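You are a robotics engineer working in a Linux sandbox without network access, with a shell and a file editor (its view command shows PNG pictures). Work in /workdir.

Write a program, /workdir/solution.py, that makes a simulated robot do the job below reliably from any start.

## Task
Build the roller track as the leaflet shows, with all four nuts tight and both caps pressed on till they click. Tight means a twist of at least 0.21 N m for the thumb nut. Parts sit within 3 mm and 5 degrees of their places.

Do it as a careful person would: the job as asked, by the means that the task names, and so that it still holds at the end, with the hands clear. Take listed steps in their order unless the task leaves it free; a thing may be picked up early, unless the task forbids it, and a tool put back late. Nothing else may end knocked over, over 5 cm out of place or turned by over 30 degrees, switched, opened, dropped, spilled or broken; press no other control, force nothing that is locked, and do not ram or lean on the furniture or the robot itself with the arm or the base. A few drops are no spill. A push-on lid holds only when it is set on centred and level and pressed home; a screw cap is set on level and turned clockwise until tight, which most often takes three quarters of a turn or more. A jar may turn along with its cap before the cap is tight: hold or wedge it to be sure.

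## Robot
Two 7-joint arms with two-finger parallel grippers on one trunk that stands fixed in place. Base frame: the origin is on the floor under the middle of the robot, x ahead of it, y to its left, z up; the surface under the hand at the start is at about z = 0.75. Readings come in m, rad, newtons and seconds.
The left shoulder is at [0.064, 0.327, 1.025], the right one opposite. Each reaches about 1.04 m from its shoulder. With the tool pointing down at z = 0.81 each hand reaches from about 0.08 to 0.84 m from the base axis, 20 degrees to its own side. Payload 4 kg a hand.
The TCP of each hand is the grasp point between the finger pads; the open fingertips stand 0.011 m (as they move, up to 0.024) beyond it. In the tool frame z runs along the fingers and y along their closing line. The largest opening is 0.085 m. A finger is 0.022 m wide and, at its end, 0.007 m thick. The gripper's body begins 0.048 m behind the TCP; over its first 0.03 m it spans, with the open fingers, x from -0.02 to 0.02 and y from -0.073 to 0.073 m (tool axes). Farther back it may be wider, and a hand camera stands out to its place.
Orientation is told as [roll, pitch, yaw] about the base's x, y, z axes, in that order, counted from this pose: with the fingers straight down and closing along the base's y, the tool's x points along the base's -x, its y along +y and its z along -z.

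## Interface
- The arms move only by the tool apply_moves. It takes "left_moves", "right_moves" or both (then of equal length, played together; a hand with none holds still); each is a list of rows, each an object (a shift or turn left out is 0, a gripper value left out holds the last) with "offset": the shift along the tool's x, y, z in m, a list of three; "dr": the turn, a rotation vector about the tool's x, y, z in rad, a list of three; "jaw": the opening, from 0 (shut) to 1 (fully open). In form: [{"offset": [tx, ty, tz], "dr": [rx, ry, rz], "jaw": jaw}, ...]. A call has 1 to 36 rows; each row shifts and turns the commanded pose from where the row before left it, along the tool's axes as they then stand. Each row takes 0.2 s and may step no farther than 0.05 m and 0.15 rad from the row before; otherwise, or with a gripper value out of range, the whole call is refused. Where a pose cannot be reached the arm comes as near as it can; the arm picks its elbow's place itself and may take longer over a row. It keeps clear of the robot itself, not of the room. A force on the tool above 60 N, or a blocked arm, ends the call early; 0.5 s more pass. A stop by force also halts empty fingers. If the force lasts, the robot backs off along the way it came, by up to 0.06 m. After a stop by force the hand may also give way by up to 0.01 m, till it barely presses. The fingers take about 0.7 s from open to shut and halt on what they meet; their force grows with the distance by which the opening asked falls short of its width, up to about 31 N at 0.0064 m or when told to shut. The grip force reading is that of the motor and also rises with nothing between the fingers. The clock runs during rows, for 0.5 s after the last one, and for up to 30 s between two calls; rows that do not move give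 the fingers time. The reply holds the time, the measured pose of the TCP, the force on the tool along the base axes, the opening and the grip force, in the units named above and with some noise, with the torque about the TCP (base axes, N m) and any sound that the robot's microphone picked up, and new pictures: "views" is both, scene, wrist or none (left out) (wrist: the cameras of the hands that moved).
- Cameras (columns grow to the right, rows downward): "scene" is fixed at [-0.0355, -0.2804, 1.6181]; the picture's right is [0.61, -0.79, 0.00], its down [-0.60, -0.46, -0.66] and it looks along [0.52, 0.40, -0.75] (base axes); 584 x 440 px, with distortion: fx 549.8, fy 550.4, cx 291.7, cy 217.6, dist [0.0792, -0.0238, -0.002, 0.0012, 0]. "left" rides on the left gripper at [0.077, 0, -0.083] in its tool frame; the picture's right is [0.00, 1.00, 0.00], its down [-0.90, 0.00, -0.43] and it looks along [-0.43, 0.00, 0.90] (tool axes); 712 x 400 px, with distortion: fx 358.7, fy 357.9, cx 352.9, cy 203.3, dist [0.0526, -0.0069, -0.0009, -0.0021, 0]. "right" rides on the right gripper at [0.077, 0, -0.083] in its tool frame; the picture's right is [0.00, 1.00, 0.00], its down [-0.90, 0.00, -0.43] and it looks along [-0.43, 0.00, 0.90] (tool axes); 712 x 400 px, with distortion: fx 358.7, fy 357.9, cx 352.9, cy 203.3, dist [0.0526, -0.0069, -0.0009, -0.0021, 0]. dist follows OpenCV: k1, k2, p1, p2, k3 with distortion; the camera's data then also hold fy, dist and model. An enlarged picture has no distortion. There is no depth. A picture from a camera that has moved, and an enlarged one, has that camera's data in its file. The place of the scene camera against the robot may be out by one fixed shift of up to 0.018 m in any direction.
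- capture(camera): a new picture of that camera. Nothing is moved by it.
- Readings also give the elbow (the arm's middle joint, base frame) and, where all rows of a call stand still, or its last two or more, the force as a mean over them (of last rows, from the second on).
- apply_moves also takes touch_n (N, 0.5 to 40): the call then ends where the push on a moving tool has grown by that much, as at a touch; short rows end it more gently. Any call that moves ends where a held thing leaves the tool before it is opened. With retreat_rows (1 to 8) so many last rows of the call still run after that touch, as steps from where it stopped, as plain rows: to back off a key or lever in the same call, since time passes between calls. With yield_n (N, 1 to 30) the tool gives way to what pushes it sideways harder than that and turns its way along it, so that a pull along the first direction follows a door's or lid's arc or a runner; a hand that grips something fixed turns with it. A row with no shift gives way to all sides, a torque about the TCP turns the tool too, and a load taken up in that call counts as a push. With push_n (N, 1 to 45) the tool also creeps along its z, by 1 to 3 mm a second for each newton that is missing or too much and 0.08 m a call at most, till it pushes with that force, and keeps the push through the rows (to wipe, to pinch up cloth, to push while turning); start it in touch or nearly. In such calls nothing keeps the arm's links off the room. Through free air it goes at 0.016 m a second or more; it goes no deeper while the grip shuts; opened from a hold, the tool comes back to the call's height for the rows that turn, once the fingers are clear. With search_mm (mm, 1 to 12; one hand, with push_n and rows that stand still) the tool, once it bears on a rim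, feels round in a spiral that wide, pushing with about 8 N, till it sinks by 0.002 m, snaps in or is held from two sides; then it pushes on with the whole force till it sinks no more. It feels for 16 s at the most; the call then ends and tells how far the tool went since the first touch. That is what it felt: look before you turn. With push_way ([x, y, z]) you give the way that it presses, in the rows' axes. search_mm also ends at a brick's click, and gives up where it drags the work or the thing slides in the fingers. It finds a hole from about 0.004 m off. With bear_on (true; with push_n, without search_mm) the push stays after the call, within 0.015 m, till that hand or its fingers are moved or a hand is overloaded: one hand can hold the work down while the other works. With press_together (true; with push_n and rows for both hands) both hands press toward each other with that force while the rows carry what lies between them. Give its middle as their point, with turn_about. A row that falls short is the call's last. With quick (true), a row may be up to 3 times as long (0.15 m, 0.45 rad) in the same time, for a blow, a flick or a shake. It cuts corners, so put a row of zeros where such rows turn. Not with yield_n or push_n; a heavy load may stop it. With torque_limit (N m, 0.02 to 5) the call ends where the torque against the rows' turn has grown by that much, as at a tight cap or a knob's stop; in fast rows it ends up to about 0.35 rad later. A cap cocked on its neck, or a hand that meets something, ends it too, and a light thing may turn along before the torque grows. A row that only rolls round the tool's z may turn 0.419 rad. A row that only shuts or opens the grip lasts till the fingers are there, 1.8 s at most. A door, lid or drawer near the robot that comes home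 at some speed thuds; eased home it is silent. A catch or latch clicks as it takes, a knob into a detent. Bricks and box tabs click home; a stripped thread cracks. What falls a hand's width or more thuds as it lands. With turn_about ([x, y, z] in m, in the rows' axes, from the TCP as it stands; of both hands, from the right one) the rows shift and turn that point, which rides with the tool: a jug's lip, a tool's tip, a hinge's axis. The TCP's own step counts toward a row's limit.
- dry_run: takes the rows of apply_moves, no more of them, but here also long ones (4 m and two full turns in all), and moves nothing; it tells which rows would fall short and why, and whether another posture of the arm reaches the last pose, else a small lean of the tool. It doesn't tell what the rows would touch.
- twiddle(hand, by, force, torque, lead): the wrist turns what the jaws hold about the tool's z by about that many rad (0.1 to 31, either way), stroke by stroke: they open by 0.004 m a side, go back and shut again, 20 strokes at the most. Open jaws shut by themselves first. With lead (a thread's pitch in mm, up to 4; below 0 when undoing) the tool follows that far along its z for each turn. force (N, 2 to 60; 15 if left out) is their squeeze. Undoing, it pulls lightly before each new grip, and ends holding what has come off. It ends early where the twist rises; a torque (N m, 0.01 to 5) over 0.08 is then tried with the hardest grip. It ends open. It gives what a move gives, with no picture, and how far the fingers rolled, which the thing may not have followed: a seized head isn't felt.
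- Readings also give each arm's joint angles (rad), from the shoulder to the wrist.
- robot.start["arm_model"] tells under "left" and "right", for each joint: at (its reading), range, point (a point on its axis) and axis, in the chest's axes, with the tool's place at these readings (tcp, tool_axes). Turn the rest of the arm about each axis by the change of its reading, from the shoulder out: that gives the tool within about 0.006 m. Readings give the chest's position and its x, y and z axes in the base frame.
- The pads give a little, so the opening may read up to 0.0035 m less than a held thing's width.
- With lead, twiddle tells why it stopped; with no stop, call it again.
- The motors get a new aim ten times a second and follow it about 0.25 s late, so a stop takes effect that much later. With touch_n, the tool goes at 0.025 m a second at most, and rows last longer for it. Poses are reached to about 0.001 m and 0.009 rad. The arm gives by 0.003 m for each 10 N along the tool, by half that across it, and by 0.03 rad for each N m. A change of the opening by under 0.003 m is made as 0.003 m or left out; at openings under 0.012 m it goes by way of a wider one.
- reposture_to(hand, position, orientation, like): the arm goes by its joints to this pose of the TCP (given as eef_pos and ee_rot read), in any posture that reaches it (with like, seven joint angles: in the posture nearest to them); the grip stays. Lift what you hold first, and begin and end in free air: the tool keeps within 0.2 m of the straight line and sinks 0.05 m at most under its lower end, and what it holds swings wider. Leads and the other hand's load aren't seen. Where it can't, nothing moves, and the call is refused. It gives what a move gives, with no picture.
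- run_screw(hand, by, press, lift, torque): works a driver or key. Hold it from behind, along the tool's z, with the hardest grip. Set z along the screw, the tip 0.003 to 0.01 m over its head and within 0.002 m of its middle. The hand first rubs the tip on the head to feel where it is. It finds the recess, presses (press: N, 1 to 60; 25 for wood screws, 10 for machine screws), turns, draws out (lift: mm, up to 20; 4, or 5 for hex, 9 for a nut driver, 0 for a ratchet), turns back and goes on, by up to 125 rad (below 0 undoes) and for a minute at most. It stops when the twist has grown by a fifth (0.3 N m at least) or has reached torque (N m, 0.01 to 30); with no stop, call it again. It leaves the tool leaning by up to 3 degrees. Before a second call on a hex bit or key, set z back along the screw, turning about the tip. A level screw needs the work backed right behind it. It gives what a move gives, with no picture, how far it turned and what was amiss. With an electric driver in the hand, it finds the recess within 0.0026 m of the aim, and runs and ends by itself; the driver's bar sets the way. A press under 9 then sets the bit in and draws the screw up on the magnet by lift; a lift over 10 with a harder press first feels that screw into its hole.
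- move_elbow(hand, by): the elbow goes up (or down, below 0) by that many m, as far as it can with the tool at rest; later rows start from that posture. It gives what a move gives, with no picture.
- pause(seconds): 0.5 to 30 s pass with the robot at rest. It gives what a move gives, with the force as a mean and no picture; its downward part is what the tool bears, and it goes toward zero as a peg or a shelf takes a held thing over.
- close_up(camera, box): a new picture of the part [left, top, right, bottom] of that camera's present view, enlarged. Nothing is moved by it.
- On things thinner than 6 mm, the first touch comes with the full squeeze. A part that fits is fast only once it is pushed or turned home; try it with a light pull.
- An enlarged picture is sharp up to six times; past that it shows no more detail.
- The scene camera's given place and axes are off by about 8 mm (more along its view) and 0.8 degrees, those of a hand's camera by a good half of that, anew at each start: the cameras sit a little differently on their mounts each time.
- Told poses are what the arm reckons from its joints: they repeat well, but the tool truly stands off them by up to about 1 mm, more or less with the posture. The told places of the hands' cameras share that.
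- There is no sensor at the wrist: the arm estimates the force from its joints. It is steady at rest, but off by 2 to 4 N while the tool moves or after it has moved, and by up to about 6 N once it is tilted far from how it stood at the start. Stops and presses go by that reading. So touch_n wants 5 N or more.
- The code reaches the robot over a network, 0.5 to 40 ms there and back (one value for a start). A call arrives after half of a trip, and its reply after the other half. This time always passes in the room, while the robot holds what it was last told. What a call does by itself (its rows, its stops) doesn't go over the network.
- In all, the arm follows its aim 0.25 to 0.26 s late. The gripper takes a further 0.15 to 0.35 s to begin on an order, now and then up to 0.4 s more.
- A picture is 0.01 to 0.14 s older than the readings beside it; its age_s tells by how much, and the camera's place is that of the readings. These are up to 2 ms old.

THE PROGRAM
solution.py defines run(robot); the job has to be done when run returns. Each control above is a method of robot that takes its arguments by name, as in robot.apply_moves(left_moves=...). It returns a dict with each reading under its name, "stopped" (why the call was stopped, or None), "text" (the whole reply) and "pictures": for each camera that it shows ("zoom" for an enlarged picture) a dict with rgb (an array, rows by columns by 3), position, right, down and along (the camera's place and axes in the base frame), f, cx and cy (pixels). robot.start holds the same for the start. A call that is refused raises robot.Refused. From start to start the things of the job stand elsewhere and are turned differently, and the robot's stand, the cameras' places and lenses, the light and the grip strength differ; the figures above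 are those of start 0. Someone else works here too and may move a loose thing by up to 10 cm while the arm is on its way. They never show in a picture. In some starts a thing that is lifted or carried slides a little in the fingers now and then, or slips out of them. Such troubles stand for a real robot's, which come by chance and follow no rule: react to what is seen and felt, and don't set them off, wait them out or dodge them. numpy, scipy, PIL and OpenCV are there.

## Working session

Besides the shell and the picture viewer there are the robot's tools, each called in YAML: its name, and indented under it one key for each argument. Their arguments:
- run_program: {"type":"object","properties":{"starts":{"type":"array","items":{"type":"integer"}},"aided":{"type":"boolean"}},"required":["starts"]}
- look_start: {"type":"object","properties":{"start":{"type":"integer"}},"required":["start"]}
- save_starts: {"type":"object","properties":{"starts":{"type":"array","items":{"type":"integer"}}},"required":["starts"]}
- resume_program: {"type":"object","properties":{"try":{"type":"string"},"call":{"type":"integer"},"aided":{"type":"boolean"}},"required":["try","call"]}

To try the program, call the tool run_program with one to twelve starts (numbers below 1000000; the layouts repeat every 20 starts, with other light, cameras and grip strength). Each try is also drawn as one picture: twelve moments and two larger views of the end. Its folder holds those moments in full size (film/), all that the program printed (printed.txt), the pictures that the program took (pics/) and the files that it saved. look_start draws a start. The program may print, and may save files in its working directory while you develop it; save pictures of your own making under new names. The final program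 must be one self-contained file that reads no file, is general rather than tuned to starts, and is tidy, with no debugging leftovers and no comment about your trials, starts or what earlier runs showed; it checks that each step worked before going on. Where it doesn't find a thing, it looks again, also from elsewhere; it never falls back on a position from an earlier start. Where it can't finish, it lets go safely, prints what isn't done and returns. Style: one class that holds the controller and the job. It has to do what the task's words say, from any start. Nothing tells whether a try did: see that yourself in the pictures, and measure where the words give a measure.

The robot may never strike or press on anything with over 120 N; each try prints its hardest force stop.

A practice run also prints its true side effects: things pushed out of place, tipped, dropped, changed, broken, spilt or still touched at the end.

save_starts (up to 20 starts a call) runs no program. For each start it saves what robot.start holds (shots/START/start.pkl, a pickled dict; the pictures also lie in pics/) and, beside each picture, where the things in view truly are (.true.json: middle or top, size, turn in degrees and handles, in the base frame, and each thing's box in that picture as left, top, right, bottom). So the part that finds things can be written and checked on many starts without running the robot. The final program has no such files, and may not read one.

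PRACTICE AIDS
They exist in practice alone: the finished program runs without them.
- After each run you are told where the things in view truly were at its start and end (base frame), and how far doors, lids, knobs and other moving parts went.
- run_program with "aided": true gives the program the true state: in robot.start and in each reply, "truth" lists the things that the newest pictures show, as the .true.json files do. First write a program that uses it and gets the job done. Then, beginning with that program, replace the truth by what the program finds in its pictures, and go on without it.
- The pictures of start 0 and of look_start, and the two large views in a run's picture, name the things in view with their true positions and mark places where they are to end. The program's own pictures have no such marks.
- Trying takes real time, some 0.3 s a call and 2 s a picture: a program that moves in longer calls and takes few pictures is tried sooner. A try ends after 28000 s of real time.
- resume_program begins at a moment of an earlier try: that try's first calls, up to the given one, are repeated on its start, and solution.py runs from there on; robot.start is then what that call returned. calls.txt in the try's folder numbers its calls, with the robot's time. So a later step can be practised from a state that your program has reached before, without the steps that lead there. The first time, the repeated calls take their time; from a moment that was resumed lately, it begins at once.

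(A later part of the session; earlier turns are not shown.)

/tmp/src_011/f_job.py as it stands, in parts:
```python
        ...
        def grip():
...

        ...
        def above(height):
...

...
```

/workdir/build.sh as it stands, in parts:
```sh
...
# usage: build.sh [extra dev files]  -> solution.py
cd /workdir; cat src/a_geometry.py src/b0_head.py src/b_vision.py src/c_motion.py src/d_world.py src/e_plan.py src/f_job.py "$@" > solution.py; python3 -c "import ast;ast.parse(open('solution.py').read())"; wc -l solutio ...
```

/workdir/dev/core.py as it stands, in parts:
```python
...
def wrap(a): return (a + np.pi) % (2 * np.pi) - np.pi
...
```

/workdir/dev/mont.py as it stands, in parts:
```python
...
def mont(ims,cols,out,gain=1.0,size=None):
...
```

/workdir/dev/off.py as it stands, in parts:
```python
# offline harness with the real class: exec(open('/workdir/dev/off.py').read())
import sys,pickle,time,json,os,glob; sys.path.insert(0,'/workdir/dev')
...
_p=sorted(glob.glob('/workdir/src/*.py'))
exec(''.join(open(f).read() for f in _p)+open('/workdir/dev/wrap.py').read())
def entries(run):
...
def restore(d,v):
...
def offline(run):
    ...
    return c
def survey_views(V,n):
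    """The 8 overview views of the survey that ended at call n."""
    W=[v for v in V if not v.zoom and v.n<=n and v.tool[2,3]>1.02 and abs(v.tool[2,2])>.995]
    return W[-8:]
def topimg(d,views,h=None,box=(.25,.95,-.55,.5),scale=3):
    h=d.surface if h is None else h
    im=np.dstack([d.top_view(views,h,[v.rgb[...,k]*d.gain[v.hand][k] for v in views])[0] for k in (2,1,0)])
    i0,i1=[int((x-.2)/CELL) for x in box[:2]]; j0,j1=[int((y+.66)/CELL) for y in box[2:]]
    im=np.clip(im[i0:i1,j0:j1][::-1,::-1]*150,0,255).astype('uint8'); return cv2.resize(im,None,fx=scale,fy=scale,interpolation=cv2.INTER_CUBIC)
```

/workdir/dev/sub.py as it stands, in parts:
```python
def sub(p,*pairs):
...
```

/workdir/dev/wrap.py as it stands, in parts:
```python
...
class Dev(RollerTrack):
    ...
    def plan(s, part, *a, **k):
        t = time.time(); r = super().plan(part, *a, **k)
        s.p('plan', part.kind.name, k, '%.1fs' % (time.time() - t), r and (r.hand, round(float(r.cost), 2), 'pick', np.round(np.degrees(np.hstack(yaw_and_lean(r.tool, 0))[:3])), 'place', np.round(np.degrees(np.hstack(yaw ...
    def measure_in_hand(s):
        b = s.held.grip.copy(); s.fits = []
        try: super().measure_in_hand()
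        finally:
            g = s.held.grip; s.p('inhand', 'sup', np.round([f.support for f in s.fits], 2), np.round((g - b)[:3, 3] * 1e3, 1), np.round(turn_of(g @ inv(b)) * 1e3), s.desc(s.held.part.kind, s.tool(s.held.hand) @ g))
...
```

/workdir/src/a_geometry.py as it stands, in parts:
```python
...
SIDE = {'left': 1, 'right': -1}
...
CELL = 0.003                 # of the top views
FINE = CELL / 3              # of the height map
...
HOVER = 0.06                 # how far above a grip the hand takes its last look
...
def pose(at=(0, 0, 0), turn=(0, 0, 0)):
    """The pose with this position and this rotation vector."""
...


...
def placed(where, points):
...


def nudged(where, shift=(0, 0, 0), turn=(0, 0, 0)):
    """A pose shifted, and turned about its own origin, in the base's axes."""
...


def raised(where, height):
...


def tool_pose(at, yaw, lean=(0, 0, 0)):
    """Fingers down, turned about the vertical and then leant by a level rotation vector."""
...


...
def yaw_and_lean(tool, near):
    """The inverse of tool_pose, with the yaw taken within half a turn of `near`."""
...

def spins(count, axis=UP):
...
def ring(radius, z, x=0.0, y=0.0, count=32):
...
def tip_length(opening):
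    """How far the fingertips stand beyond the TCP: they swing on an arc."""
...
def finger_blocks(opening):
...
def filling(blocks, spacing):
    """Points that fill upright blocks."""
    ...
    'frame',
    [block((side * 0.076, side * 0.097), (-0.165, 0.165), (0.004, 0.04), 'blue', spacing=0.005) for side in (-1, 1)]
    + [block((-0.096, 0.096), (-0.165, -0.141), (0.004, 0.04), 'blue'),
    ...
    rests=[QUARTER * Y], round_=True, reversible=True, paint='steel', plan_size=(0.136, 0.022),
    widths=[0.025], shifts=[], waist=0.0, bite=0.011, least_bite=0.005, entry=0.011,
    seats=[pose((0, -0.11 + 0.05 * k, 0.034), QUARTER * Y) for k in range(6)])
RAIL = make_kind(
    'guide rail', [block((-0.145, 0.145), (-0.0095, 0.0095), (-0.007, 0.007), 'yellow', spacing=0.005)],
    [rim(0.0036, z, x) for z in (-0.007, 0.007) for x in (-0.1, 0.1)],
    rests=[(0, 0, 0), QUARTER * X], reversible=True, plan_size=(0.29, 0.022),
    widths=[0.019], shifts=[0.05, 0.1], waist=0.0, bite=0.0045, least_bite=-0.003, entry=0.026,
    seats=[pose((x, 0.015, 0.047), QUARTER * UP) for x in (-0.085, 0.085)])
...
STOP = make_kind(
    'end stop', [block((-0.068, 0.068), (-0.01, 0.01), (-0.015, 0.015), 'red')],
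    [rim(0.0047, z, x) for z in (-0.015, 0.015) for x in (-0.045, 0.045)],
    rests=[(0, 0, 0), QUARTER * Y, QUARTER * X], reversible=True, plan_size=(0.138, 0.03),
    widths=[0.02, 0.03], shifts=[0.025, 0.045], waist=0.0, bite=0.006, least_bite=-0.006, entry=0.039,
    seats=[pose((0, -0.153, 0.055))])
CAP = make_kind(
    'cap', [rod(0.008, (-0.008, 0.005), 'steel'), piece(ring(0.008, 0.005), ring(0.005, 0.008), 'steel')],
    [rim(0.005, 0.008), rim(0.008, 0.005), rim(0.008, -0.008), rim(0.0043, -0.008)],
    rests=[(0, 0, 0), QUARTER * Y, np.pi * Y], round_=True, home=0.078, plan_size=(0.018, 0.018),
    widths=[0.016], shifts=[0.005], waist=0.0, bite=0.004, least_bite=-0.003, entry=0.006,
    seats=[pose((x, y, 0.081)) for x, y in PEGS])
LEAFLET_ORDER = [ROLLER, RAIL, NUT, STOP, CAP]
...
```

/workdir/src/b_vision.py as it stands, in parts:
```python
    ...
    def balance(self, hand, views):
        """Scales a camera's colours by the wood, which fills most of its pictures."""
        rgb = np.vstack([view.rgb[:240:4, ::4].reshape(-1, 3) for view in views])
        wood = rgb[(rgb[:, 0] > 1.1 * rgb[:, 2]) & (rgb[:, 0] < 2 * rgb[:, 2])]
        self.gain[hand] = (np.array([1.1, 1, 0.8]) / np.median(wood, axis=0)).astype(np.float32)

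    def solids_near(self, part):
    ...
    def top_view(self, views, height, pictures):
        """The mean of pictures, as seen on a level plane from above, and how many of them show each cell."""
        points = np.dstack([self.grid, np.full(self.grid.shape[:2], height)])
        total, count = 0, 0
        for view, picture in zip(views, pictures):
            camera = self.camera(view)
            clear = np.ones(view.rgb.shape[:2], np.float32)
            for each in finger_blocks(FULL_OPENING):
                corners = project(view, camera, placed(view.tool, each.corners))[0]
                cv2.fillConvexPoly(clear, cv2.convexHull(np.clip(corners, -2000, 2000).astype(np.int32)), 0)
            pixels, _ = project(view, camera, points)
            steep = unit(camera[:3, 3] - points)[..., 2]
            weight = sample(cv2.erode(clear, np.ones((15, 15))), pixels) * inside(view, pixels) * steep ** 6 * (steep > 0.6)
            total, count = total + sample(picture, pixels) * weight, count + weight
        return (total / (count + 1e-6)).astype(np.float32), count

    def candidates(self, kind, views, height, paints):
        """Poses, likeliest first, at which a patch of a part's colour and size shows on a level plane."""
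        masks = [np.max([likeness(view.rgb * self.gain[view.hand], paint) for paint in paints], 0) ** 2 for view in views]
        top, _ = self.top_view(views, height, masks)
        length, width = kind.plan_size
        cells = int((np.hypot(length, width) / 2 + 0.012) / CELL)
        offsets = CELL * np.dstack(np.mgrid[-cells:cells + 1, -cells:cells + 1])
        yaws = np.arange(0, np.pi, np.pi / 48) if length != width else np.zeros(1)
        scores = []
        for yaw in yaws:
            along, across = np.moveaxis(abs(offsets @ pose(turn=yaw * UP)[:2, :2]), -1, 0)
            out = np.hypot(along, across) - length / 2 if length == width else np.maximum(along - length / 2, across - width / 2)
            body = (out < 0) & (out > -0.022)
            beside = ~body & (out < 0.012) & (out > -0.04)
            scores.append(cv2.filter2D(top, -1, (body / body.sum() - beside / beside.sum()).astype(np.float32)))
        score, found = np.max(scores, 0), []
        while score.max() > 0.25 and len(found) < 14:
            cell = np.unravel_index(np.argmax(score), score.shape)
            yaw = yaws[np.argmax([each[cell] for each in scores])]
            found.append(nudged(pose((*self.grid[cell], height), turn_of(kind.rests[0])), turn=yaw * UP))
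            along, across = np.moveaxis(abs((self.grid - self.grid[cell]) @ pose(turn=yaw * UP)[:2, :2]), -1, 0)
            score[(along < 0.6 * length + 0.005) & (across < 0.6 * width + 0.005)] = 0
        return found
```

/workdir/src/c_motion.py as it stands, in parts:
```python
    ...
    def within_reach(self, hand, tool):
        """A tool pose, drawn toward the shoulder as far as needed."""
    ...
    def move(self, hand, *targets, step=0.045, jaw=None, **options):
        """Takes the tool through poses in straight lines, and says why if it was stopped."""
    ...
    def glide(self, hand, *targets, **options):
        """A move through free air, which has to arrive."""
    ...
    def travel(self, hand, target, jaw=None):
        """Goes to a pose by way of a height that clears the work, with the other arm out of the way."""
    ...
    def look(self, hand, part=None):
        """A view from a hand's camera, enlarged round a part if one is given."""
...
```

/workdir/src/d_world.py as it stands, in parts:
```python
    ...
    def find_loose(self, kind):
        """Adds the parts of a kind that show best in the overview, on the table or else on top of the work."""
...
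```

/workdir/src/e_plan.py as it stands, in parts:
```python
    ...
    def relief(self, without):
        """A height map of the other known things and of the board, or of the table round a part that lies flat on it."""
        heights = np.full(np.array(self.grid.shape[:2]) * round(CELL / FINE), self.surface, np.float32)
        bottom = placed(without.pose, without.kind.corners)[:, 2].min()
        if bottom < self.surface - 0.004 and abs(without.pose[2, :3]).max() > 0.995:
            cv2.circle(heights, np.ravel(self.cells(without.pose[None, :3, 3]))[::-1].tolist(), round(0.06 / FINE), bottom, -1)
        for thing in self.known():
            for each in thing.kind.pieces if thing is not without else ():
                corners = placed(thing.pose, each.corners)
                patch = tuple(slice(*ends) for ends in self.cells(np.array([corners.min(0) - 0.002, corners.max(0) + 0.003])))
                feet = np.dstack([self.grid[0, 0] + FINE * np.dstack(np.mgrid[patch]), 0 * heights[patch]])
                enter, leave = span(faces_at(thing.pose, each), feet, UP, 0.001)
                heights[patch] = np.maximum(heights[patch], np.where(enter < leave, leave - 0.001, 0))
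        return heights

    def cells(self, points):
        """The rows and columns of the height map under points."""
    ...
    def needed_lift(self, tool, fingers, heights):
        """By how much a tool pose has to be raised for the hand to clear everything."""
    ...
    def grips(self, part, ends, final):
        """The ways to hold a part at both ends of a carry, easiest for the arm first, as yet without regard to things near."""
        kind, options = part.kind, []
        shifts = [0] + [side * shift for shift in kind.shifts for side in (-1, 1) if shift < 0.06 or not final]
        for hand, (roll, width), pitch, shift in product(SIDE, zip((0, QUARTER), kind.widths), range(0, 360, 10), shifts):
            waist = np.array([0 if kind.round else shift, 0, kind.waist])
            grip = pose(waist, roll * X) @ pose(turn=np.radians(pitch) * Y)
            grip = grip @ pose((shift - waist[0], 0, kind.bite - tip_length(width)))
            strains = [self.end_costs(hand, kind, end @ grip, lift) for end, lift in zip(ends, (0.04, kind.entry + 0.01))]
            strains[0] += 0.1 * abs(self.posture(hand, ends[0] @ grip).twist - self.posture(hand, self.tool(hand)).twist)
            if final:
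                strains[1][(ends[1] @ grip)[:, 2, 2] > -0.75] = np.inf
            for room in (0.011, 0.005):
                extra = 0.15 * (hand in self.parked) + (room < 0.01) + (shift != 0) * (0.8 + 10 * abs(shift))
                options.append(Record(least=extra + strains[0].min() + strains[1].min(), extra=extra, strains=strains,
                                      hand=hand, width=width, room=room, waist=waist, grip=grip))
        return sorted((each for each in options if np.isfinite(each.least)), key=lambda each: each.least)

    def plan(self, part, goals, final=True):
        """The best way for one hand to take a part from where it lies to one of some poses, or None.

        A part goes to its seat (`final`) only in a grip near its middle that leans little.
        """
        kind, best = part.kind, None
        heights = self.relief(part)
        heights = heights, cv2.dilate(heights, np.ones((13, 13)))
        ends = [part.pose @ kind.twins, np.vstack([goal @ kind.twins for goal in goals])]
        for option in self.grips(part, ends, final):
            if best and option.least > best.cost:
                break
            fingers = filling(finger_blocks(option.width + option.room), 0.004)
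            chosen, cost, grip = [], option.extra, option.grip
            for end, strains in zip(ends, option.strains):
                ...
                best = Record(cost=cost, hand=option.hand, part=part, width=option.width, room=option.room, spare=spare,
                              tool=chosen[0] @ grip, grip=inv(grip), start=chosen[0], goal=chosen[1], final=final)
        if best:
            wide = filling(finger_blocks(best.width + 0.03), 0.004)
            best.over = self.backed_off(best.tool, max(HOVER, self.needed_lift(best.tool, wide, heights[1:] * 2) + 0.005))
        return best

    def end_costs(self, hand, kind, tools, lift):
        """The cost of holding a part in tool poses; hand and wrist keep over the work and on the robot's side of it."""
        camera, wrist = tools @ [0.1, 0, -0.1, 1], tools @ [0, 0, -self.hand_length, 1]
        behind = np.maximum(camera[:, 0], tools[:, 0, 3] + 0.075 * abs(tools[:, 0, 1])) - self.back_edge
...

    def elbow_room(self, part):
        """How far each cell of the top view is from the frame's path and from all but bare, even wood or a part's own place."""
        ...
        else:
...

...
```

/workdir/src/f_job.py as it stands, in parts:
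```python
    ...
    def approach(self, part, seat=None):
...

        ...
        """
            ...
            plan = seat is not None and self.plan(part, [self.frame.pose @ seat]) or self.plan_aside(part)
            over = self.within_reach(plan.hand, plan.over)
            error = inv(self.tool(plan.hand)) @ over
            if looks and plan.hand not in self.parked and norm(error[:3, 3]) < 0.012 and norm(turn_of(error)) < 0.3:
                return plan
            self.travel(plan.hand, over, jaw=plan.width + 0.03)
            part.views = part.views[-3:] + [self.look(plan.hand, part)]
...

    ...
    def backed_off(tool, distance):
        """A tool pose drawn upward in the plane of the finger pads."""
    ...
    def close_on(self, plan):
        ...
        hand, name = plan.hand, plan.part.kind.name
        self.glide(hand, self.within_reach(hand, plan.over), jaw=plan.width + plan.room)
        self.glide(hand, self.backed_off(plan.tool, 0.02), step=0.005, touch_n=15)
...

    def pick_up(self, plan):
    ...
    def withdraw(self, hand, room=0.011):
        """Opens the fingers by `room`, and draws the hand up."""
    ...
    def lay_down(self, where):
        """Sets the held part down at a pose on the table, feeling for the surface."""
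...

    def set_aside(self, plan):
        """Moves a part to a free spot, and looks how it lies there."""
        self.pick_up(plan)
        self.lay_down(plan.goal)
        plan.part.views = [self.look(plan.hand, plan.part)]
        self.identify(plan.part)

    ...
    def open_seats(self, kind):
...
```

```bash
cd /workdir; cat > /tmp/e2.py <<'EOF'
exec(open('/workdir/dev/sub.py').read())
sub('src/a_geometry.py',("shifts=[0.05, 0.1]","shifts=[]"))
sub('src/e_plan.py',
 ("for side in (-1, 1) if shift < 0.06 or not final]","for side in (-1, 1)]"),
 ('''        heights = self.relief(part)
        heights = heights, cv2.dilate(heights, np.ones((13, 13)))
''','''        heights = self.relief(part)
'''),
 ('''"""A height map of the other known things and of the board, or of the table round a part that lies flat on it."""''',
  '''"""A height map of the other known things and of the board, or of the table round a part that lies flat on it.

        It comes twice: as it is, for the fingers, and with everything widened, for the rest of the hand.
        """'''),
 ("        return heights\n","        return heights, cv2.dilate(heights, np.ones((13, 13)))\n"),
 ("final=final)\n        if best:\n            wide = filling(finger_blocks(best.width + 0.03), 0.004)\n            best.over = self.backed_off(best.tool, max(HOVER, self.needed_lift(best.tool, wide, heights[1:] * 2) + 0.005))\n        return best\n",
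  '''final=final)
        return best and self.with_lookout(best, heights)

    def with_lookout(self, plan, heights):
        """Adds to a plan the pose above it from which the hand, with its fingers well apart, takes its last look."""
        lift = self.needed_lift(plan.tool, filling(finger_blocks(plan.width + 0.03), 0.004), heights[1:] * 2)
        plan.over = self.within_reach(plan.hand, self.backed_off(plan.tool, max(HOVER, lift + 0.005)))
        return plan
'''))
s=open('src/e_plan.py').read(); a=s.index('    def elbow_room(')
s=s[:a]+'''    def elbow_room(self, part, ways):
        """For each cell of the top view and each way to turn a part: how far it would lie there from all but even wood."""
        level, every, rooms = self.surface, round(CELL / FINE), []
        colours = np.dstack([self.top_view(self.overview, level, [
            np.log(view.rgb[..., k] * self.gain[view.hand][k] + 0.06) for view in self.overview])[0] for k in range(3)])
        seen = self.top_view(self.overview, level, [view.rgb[..., 0] for view in self.overview])[1] > 0.05
        rough = cv2.morphologyEx(colours, cv2.MORPH_GRADIENT, np.ones((3, 3))).max(2) > 0.12
        others, loose = [self.relief(without)[0][::every, ::every] > level + 0.003 for without in (part, self.frame)]
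        shaded = cv2.dilate(np.uint8(others | loose), np.ones((15, 15))) > 0
        bare = (shaded | seen & ~rough & (colours[..., 2] - colours[..., 0] < -0.15)) & ~others
        room = CELL * cv2.distanceTransform(np.uint8(bare), cv2.DIST_L2, 5)
        for way in ways:
            corners = np.rint((part.kind.corners @ way[:3, :3].T)[:, 1::-1] / CELL + 50).astype(np.int32)
            rooms.append(cv2.erode(room, cv2.fillConvexPoly(np.zeros((101, 101), np.uint8), cv2.convexHull(corners), 1)))
        return np.dstack(rooms)

    def free_places(self, part, rest):
        """For each of the three best spots beside the frame's path, the poses in which a part can lie there in a given way."""
        ways = spins(1 if part.kind.round and rest[2, 2] > 0.99 else 12) @ rest
        rooms = self.elbow_room(part, ways)
        room, offset = rooms.max(2), self.grid - self.frame.pose[:2, 3]
        score = np.minimum(room, 0.065) - 0.2 * norm(offset + (0.06, 0), axis=-1) - 0.1 * norm(self.grid - part.pose[:2, 3], axis=-1)
        score[(room < 0.016) | (abs(offset[..., 1]) < 0.21) | (self.grid[..., 0] > self.back_edge - 0.03)] = -np.inf
        for _ in range(3):
            cell = np.unravel_index(np.argmax(score), score.shape)
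            if np.isfinite(score[cell]):
                yield pose((*self.grid[cell], self.surface)) @ ways[rooms[cell] > 0.7 * min(room[cell], 0.03)]
                score[norm(self.grid - self.grid[cell], axis=-1) < 0.05] = -np.inf

    def plan_aside(self, part):
        """A way to lay a part on a free spot the right way up or a quarter turn nearer to that, or else to drag it clear."""
        for rest in part.kind.rests[:2] if part.kind is not RAIL else ():
            for places in self.free_places(part, rest):
                plan = self.plan(part, places, final=False)
                if plan:
                    return plan
        return self.plan_drag(part)

    def plan_drag(self, part):
        """A way to slide a part away from things that leave no room for the fingers, with the fingertips on top of it."""
        middle, heights = part.pose[:3, 3], self.relief(part)
        room = np.minimum(self.elbow_room(part, [part.pose])[..., 0], 0.04).repeat(3, 0).repeat(3, 1)
        shifts = np.vstack([ring(distance, 0, count=16) for distance in (0.015, 0.025, 0.035)])
        rooms = np.array([room[self.cells(middle + share * shifts)] for share in (0, 0.3, 0.65, 1, 1)])
        best = np.argmax(rooms.sum(0))
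        top = (*middle[:2], placed(part.pose, part.kind.corners)[:, 2].max() + tip_length(0))
        tools = np.array([tool_pose(top, yaw) @ pose(side * X) for side in (0, -0.008, 0.008)
                          for yaw in np.arctan2(shifts[best, 1], shifts[best, 0]) + np.arange(24) * np.pi / 12])
        fingers = filling(finger_blocks(0), 0.004)
        extra = np.array([np.inf if self.needed_lift(tool, fingers, heights) else 50 * norm(tool[:3, 3] - top) for tool in tools])
        cost, hand, tool = min(((cost, hand, tool) for hand in SIDE for cost, tool in
                                zip(self.end_costs(hand, part.kind, tools, 0.04) + extra, tools)), key=lambda each: each[0])
        if rooms[-1, best] < rooms[0, best] + 0.005 or np.isinf(cost):
            raise RuntimeError(f'there is no way to grip the {part.kind.name} as it lies')
        return self.with_lookout(Record(hand=hand, part=part, width=0.02, tool=tool, grip=None, final=False,
                                        goal=nudged(part.pose, shifts[best])), heights)
'''
open('src/e_plan.py','w').write(s)
sub('src/f_job.py',
 ("            over = self.within_reach(plan.hand, plan.over)\n            error = inv(self.tool(plan.hand)) @ over\n","            error = inv(self.tool(plan.hand)) @ plan.over\n"),
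 ("self.travel(plan.hand, over, jaw","self.travel(plan.hand, plan.over, jaw"),
 ("self.within_reach(hand, plan.over)","plan.over"),
 ('''    def set_aside(self, plan):
        """Moves a part to a free spot, and looks how it lies there."""
        self.pick_up(plan)
        self.lay_down(plan.goal)
''','''    def drag(self, plan):
        """Slides a part along under the closed fingertips."""
        hand, part = plan.hand, plan.part
        self.glide(hand, plan.over, jaw=0)
        self.move(hand, raised(plan.tool, -0.004), step=0.005, touch_n=7)
        if (self.tool(hand) - plan.tool)[2, 3] > 0.005:
            raise RuntimeError(f'the fingers met something above the {part.kind.name}')
        self.move(hand, nudged(self.tool(hand), (plan.goal - part.pose)[:3, 3]), step=0.002, push_n=8)
        self.move(hand, raised(self.tool(hand), 0.02), step=0.01)
        self.withdraw(hand)
        part.pose = plan.goal

    def set_aside(self, plan):
        """Moves a part to a free spot, and looks how it lies there."""
        if plan.grip is None:
            self.drag(plan)
        else:
            self.pick_up(plan)
            self.lay_down(plan.goal)
'''))
sub('dev/wrap.py',("    def measure_in_hand(s):","""    def plan_drag(s, part):
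        r = super().plan_drag(part); s.p('plandrag', part.kind.name, r.hand, (r.goal - part.pose)[:3, 3], 'yaw %.0f' % np.degrees(yaw_and_lean(r.tool, 0)[0]), (r.tool - part.pose)[:3, 3]); return r
    def measure_in_hand(s):"""),
 ("'grip', np.round(r.grip[:3, 3] * 1e3, 1)))","'grip', np.round(r.grip[:3, 3] * 1e3, 1), r.room))"))
sub('dev/off.py',("    return W[-8:]","    return W[-k:]"),("def survey_views(V,n):","def survey_views(V,n,k=8):"))
EOF
python3 /tmp/e2.py && ./build.sh dev/wrap.py; cat > /tmp/w6.py <<'EOF'
exec(open('/workdir/dev/off.py').read())
ims=[]
for r,n,kind in (('012_start25',476,CAP),('012_start27',385,STOP),('012_start24',185,RAIL)):
    d,V=offline(r); W=survey_views(V,n); restore(d,W[-1]); d.overview=W; d.parked=set(SIDE); del V
    d.back_edge=d.frame.pose[0,3]+.11; d.parts=[p for p in d.parts if p.seat is not None]; d.insurvey=True
    for k in LEAFLET_ORDER: d.find_loose(k)
    d.insurvey=False; seat=min(d.open_seats(kind),key=lambda s:s[0,3]); im=topimg(d,W,scale=2)
    for p in [p for p in d.parts if p.kind is kind and p.seat is None]:
        print(r,p.pose[:3,3]); d.plan(p,[d.frame.pose@seat])
        try: d.plan_drag(p)
        except RuntimeError as e: print(e)
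    t=time.time(); F=list(d.free_places(p,kind.rests[0])); print([(f[0][:2,3],len(f)) for f in F],time.time()-t)
    room=d.elbow_room(Record(kind=CAP,pose=p.pose),[np.eye(4)])[...,0]; i0,i1=16,250; j0,j1=36,386
    ims+=[im,cv2.resize(cv2.applyColorMap(np.uint8(np.clip(room[i0:i1,j0:j1][::-1,::-1]/.06,0,1)*255),cv2.COLORMAP_JET),im.shape[1::-1])]
mont(ims,2,'/tmp/a.png')
EOF
python3 /tmp/w6.py | cut -c1-220
```

```text
1303 solution.py
012_start25 [ 0.4978 -0.0963  0.7652]
#0 t1455 plan cap {} 0.4s ('right', 1.54, 'pick', array([-90.,  13.,  -2.]), 'place', array([-132.,    7.,   -7.]), 'grip', array([ 4.5, -0. , 22.1]), 0.011)
there is no way to grip the cap as it lies
[(array([ 0.524, -0.204]), 1), (array([ 0.563, -0.237]), 1), (array([ 0.494, -0.156]), 1)] 0.4680168628692627
012_start27 [ 0.4813 -0.1663  0.7714]
#0 t1253 plan end stop {} 0.6s ('left', 2.9, 'pick', array([ -2.,  -0., -10.]), 'place', array([180.,   0.,  10.]), 'grip', array([44.3,  0. , 10. ]), 0.005)
there is no way to grip the end stop as it lies
[(array([ 0.359, -0.207]), 2), (array([ 0.365, -0.264]), 2), (array([ 0.419, -0.27 ]), 2)] 0.4694809913635254
012_start24 [ 0.5189 -0.07    0.7663]
#0 t273 plan guide rail {} 0.1s ('right', 1.44, 'pick', array([-90.,   0.,  -0.]), 'place', array([-90.,  -0.,  -0.]), 'grip', array([-0. , -0. , 20.9]), 0.005)
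there is no way to grip the guide rail as it lies
012_start24 [ 0.5502 -0.1676  0.7661]
#0 t273 plan guide rail {} 0.1s ('right', 1.46, 'pick', array([-90.,  -0.,   0.]), 'place', array([-90.,  -0.,  -0.]), 'grip', array([ 0. , -0. , 21.4]), 0.005)
#0 t273 plandrag guide rail right [0.0134 0.0323 0.    ] yaw -158 [0.     0.     0.0307]
[(array([0.656, 0.207]), 2), (array([0.704, 0.366]), 2), (array([0.755, 0.366]), 2)] 0.49465274810791016
```

View /tmp/a.png

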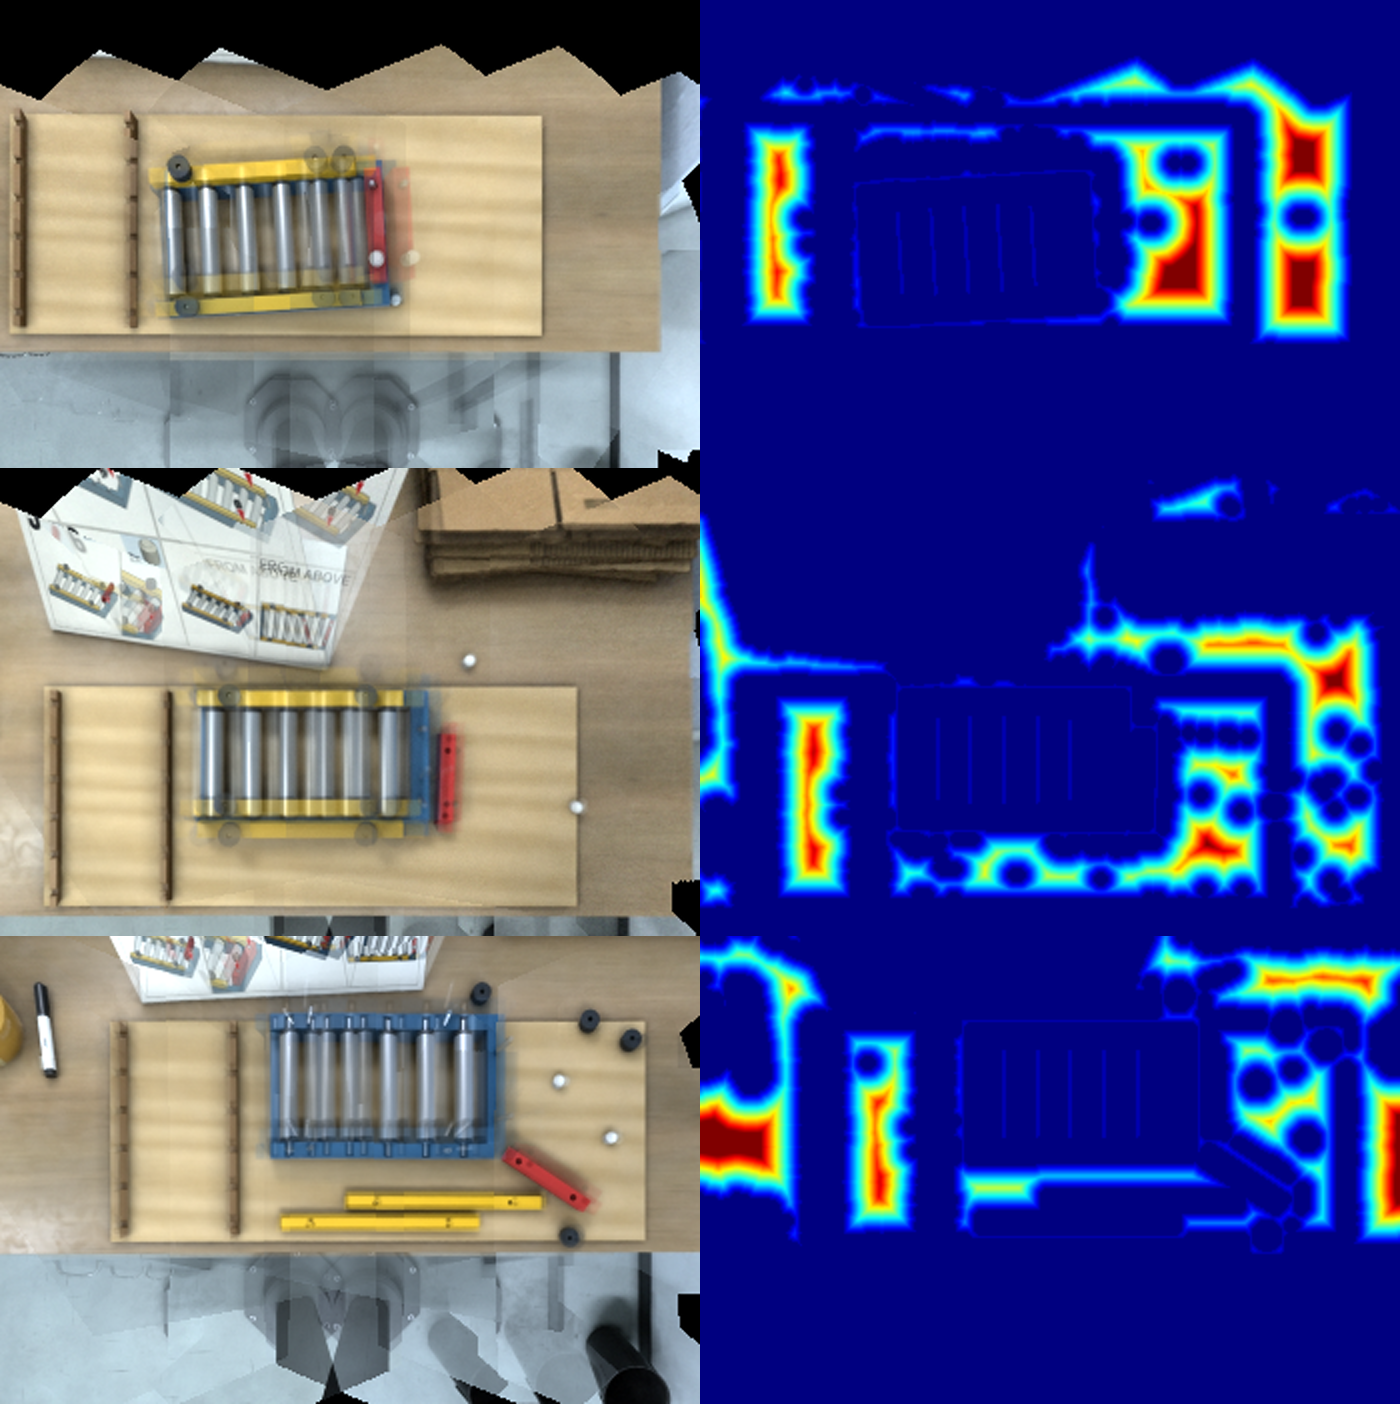

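```bash
cd /workdir; cat > /tmp/e3.py <<'EOF'
exec(open('/workdir/dev/sub.py').read())
s=open('src/e_plan.py').read(); a=s.index('        level, every, rooms = '); b=s.index('        room = CELL * cv2.distanceTransform')
s=s[:a]+'''        masks, rooms = [], []
        for view in self.overview:
            colours = np.log(cv2.GaussianBlur(view.rgb, (0, 0), 1.5) * self.gain[view.hand] + 0.06)
            even = cv2.morphologyEx(colours, cv2.MORPH_GRADIENT, np.ones((7, 7))).max(2) < 0.14
            masks.append(np.float32(even & (colours[..., 2] - colours[..., 0] < -0.15)))
        others, loose = [self.relief(without)[0][::3, ::3] > self.surface + 0.003 for without in (part, self.frame)]
        shaded = cv2.dilate(np.uint8(others | loose), np.ones((15, 15))) > 0
        bare = (shaded | (self.top_view(self.overview, self.surface, masks) > 0.4)) & ~others
'''+s[b:]
open('src/e_plan.py','w').write(s)
sub('src/b_vision.py',('''"""The mean of pictures, as seen on a level plane from above, and how many of them show each cell."""''','''"""The mean of pictures, as seen on a level plane from above."""'''),
 (".astype(np.float32), count\n",".astype(np.float32)\n"),("top, _ = self.top_view","top = self.top_view"))
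sub('dev/off.py',("for v in views])[0] for k","for v in views]) for k"))
EOF
python3 /tmp/e3.py; sed -i 's/ims+=\[im,cv2/ims+=[cv2/; s/mont(ims,2/mont(ims,3/; s/scale=2/scale=1.6/' /tmp/w6.py; python3 /tmp/w6.py | cut -c1-120 | grep -v 'plan [a-z]'
```

```text
012_start25 [ 0.4978 -0.0963  0.7652]
there is no way to grip the cap as it lies
[(array([ 0.524, -0.162]), 1), (array([ 0.575, -0.159]), 1), (array([ 0.626, -0.156]), 1)] 0.30341029167175293
012_start27 [ 0.4813 -0.1663  0.7714]
there is no way to grip the end stop as it lies
[(array([ 0.431, -0.276]), 6), (array([ 0.482, -0.282]), 6), (array([ 0.338, -0.186]), 2)] 0.30515336990356445
012_start24 [ 0.5189 -0.07    0.7663]
there is no way to grip the guide rail as it lies
012_start24 [ 0.5502 -0.1676  0.7661]
#0 t273 plandrag guide rail right [0.0134 0.0323 0.    ] yaw -158 [0.     0.     0.0307]
[(array([0.656, 0.189]), 2), (array([0.656, 0.24 ]), 2), (array([0.698, 0.363]), 2)] 0.35102343559265137
```

View /tmp/a.png

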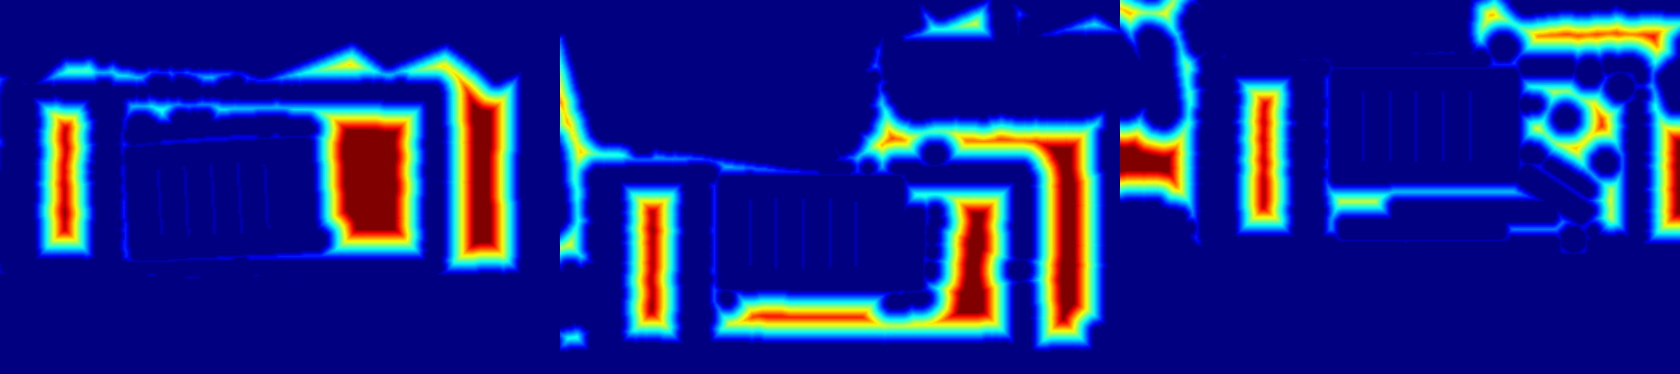

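```bash
cd /workdir; ls; wc -l src/*; cat build.sh; cat /tmp/e3.py | head -50; cat /tmp/w6.py
```

```text
build.sh
dev
pics
runs
shots
solution.py
src
start0
  292 src/a_geometry.py
   23 src/b0_head.py
  160 src/b_vision.py
  125 src/c_motion.py
  189 src/d_world.py
  154 src/e_plan.py
  293 src/f_job.py
 1236 total
#!/bin/bash
# usage: build.sh [extra dev files]  -> solution.py
cd /workdir; cat src/a_geometry.py src/b0_head.py src/b_vision.py src/c_motion.py src/d_world.py src/e_plan.py src/f_job.py "$@" > solution.py; python3 -c "import ast;ast.parse(open('solution.py').read())"; wc -l solution.py
exec(open('/workdir/dev/sub.py').read())
s=open('src/e_plan.py').read(); a=s.index('        level, every, rooms = '); b=s.index('        room = CELL * cv2.distanceTransform')
s=s[:a]+'''        masks, rooms = [], []
        for view in self.overview:
            colours = np.log(cv2.GaussianBlur(view.rgb, (0, 0), 1.5) * self.gain[view.hand] + 0.06)
            even = cv2.morphologyEx(colours, cv2.MORPH_GRADIENT, np.ones((7, 7))).max(2) < 0.14
            masks.append(np.float32(even & (colours[..., 2] - colours[..., 0] < -0.15)))
        others, loose = [self.relief(without)[0][::3, ::3] > self.surface + 0.003 for without in (part, self.frame)]
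        shaded = cv2.dilate(np.uint8(others | loose), np.ones((15, 15))) > 0
        bare = (shaded | (self.top_view(self.overview, self.surface, masks) > 0.4)) & ~others
'''+s[b:]
open('src/e_plan.py','w').write(s)
sub('src/b_vision.py',('''"""The mean of pictures, as seen on a level plane from above, and how many of them show each cell."""''','''"""The mean of pictures, as seen on a level plane from above."""'''),
 (".astype(np.float32), count\n",".astype(np.float32)\n"),("top, _ = self.top_view","top = self.top_view"))
sub('dev/off.py',("for v in views])[0] for k","for v in views]) for k"))
exec(open('/workdir/dev/off.py').read())
ims=[]
for r,n,kind in (('012_start25',476,CAP),('012_start27',385,STOP),('012_start24',185,RAIL)):
    d,V=offline(r); W=survey_views(V,n); restore(d,W[-1]); d.overview=W; d.parked=set(SIDE); del V
    d.back_edge=d.frame.pose[0,3]+.11; d.parts=[p for p in d.parts if p.seat is not None]; d.insurvey=True
    for k in LEAFLET_ORDER: d.find_loose(k)
    d.insurvey=False; seat=min(d.open_seats(kind),key=lambda s:s[0,3]); im=topimg(d,W,scale=1.6)
    for p in [p for p in d.parts if p.kind is kind and p.seat is None]:
        print(r,p.pose[:3,3]); d.plan(p,[d.frame.pose@seat])
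        try: d.plan_drag(p)
        except RuntimeError as e: print(e)
    t=time.time(); F=list(d.free_places(p,kind.rests[0])); print([(f[0][:2,3],len(f)) for f in F],time.time()-t)
    room=d.elbow_room(Record(kind=CAP,pose=p.pose),[np.eye(4)])[...,0]; i0,i1=16,250; j0,j1=36,386
    ims+=[cv2.resize(cv2.applyColorMap(np.uint8(np.clip(room[i0:i1,j0:j1][::-1,::-1]/.06,0,1)*255),cv2.COLORMAP_JET),im.shape[1::-1])]
mont(ims,3,'/tmp/a.png')
```

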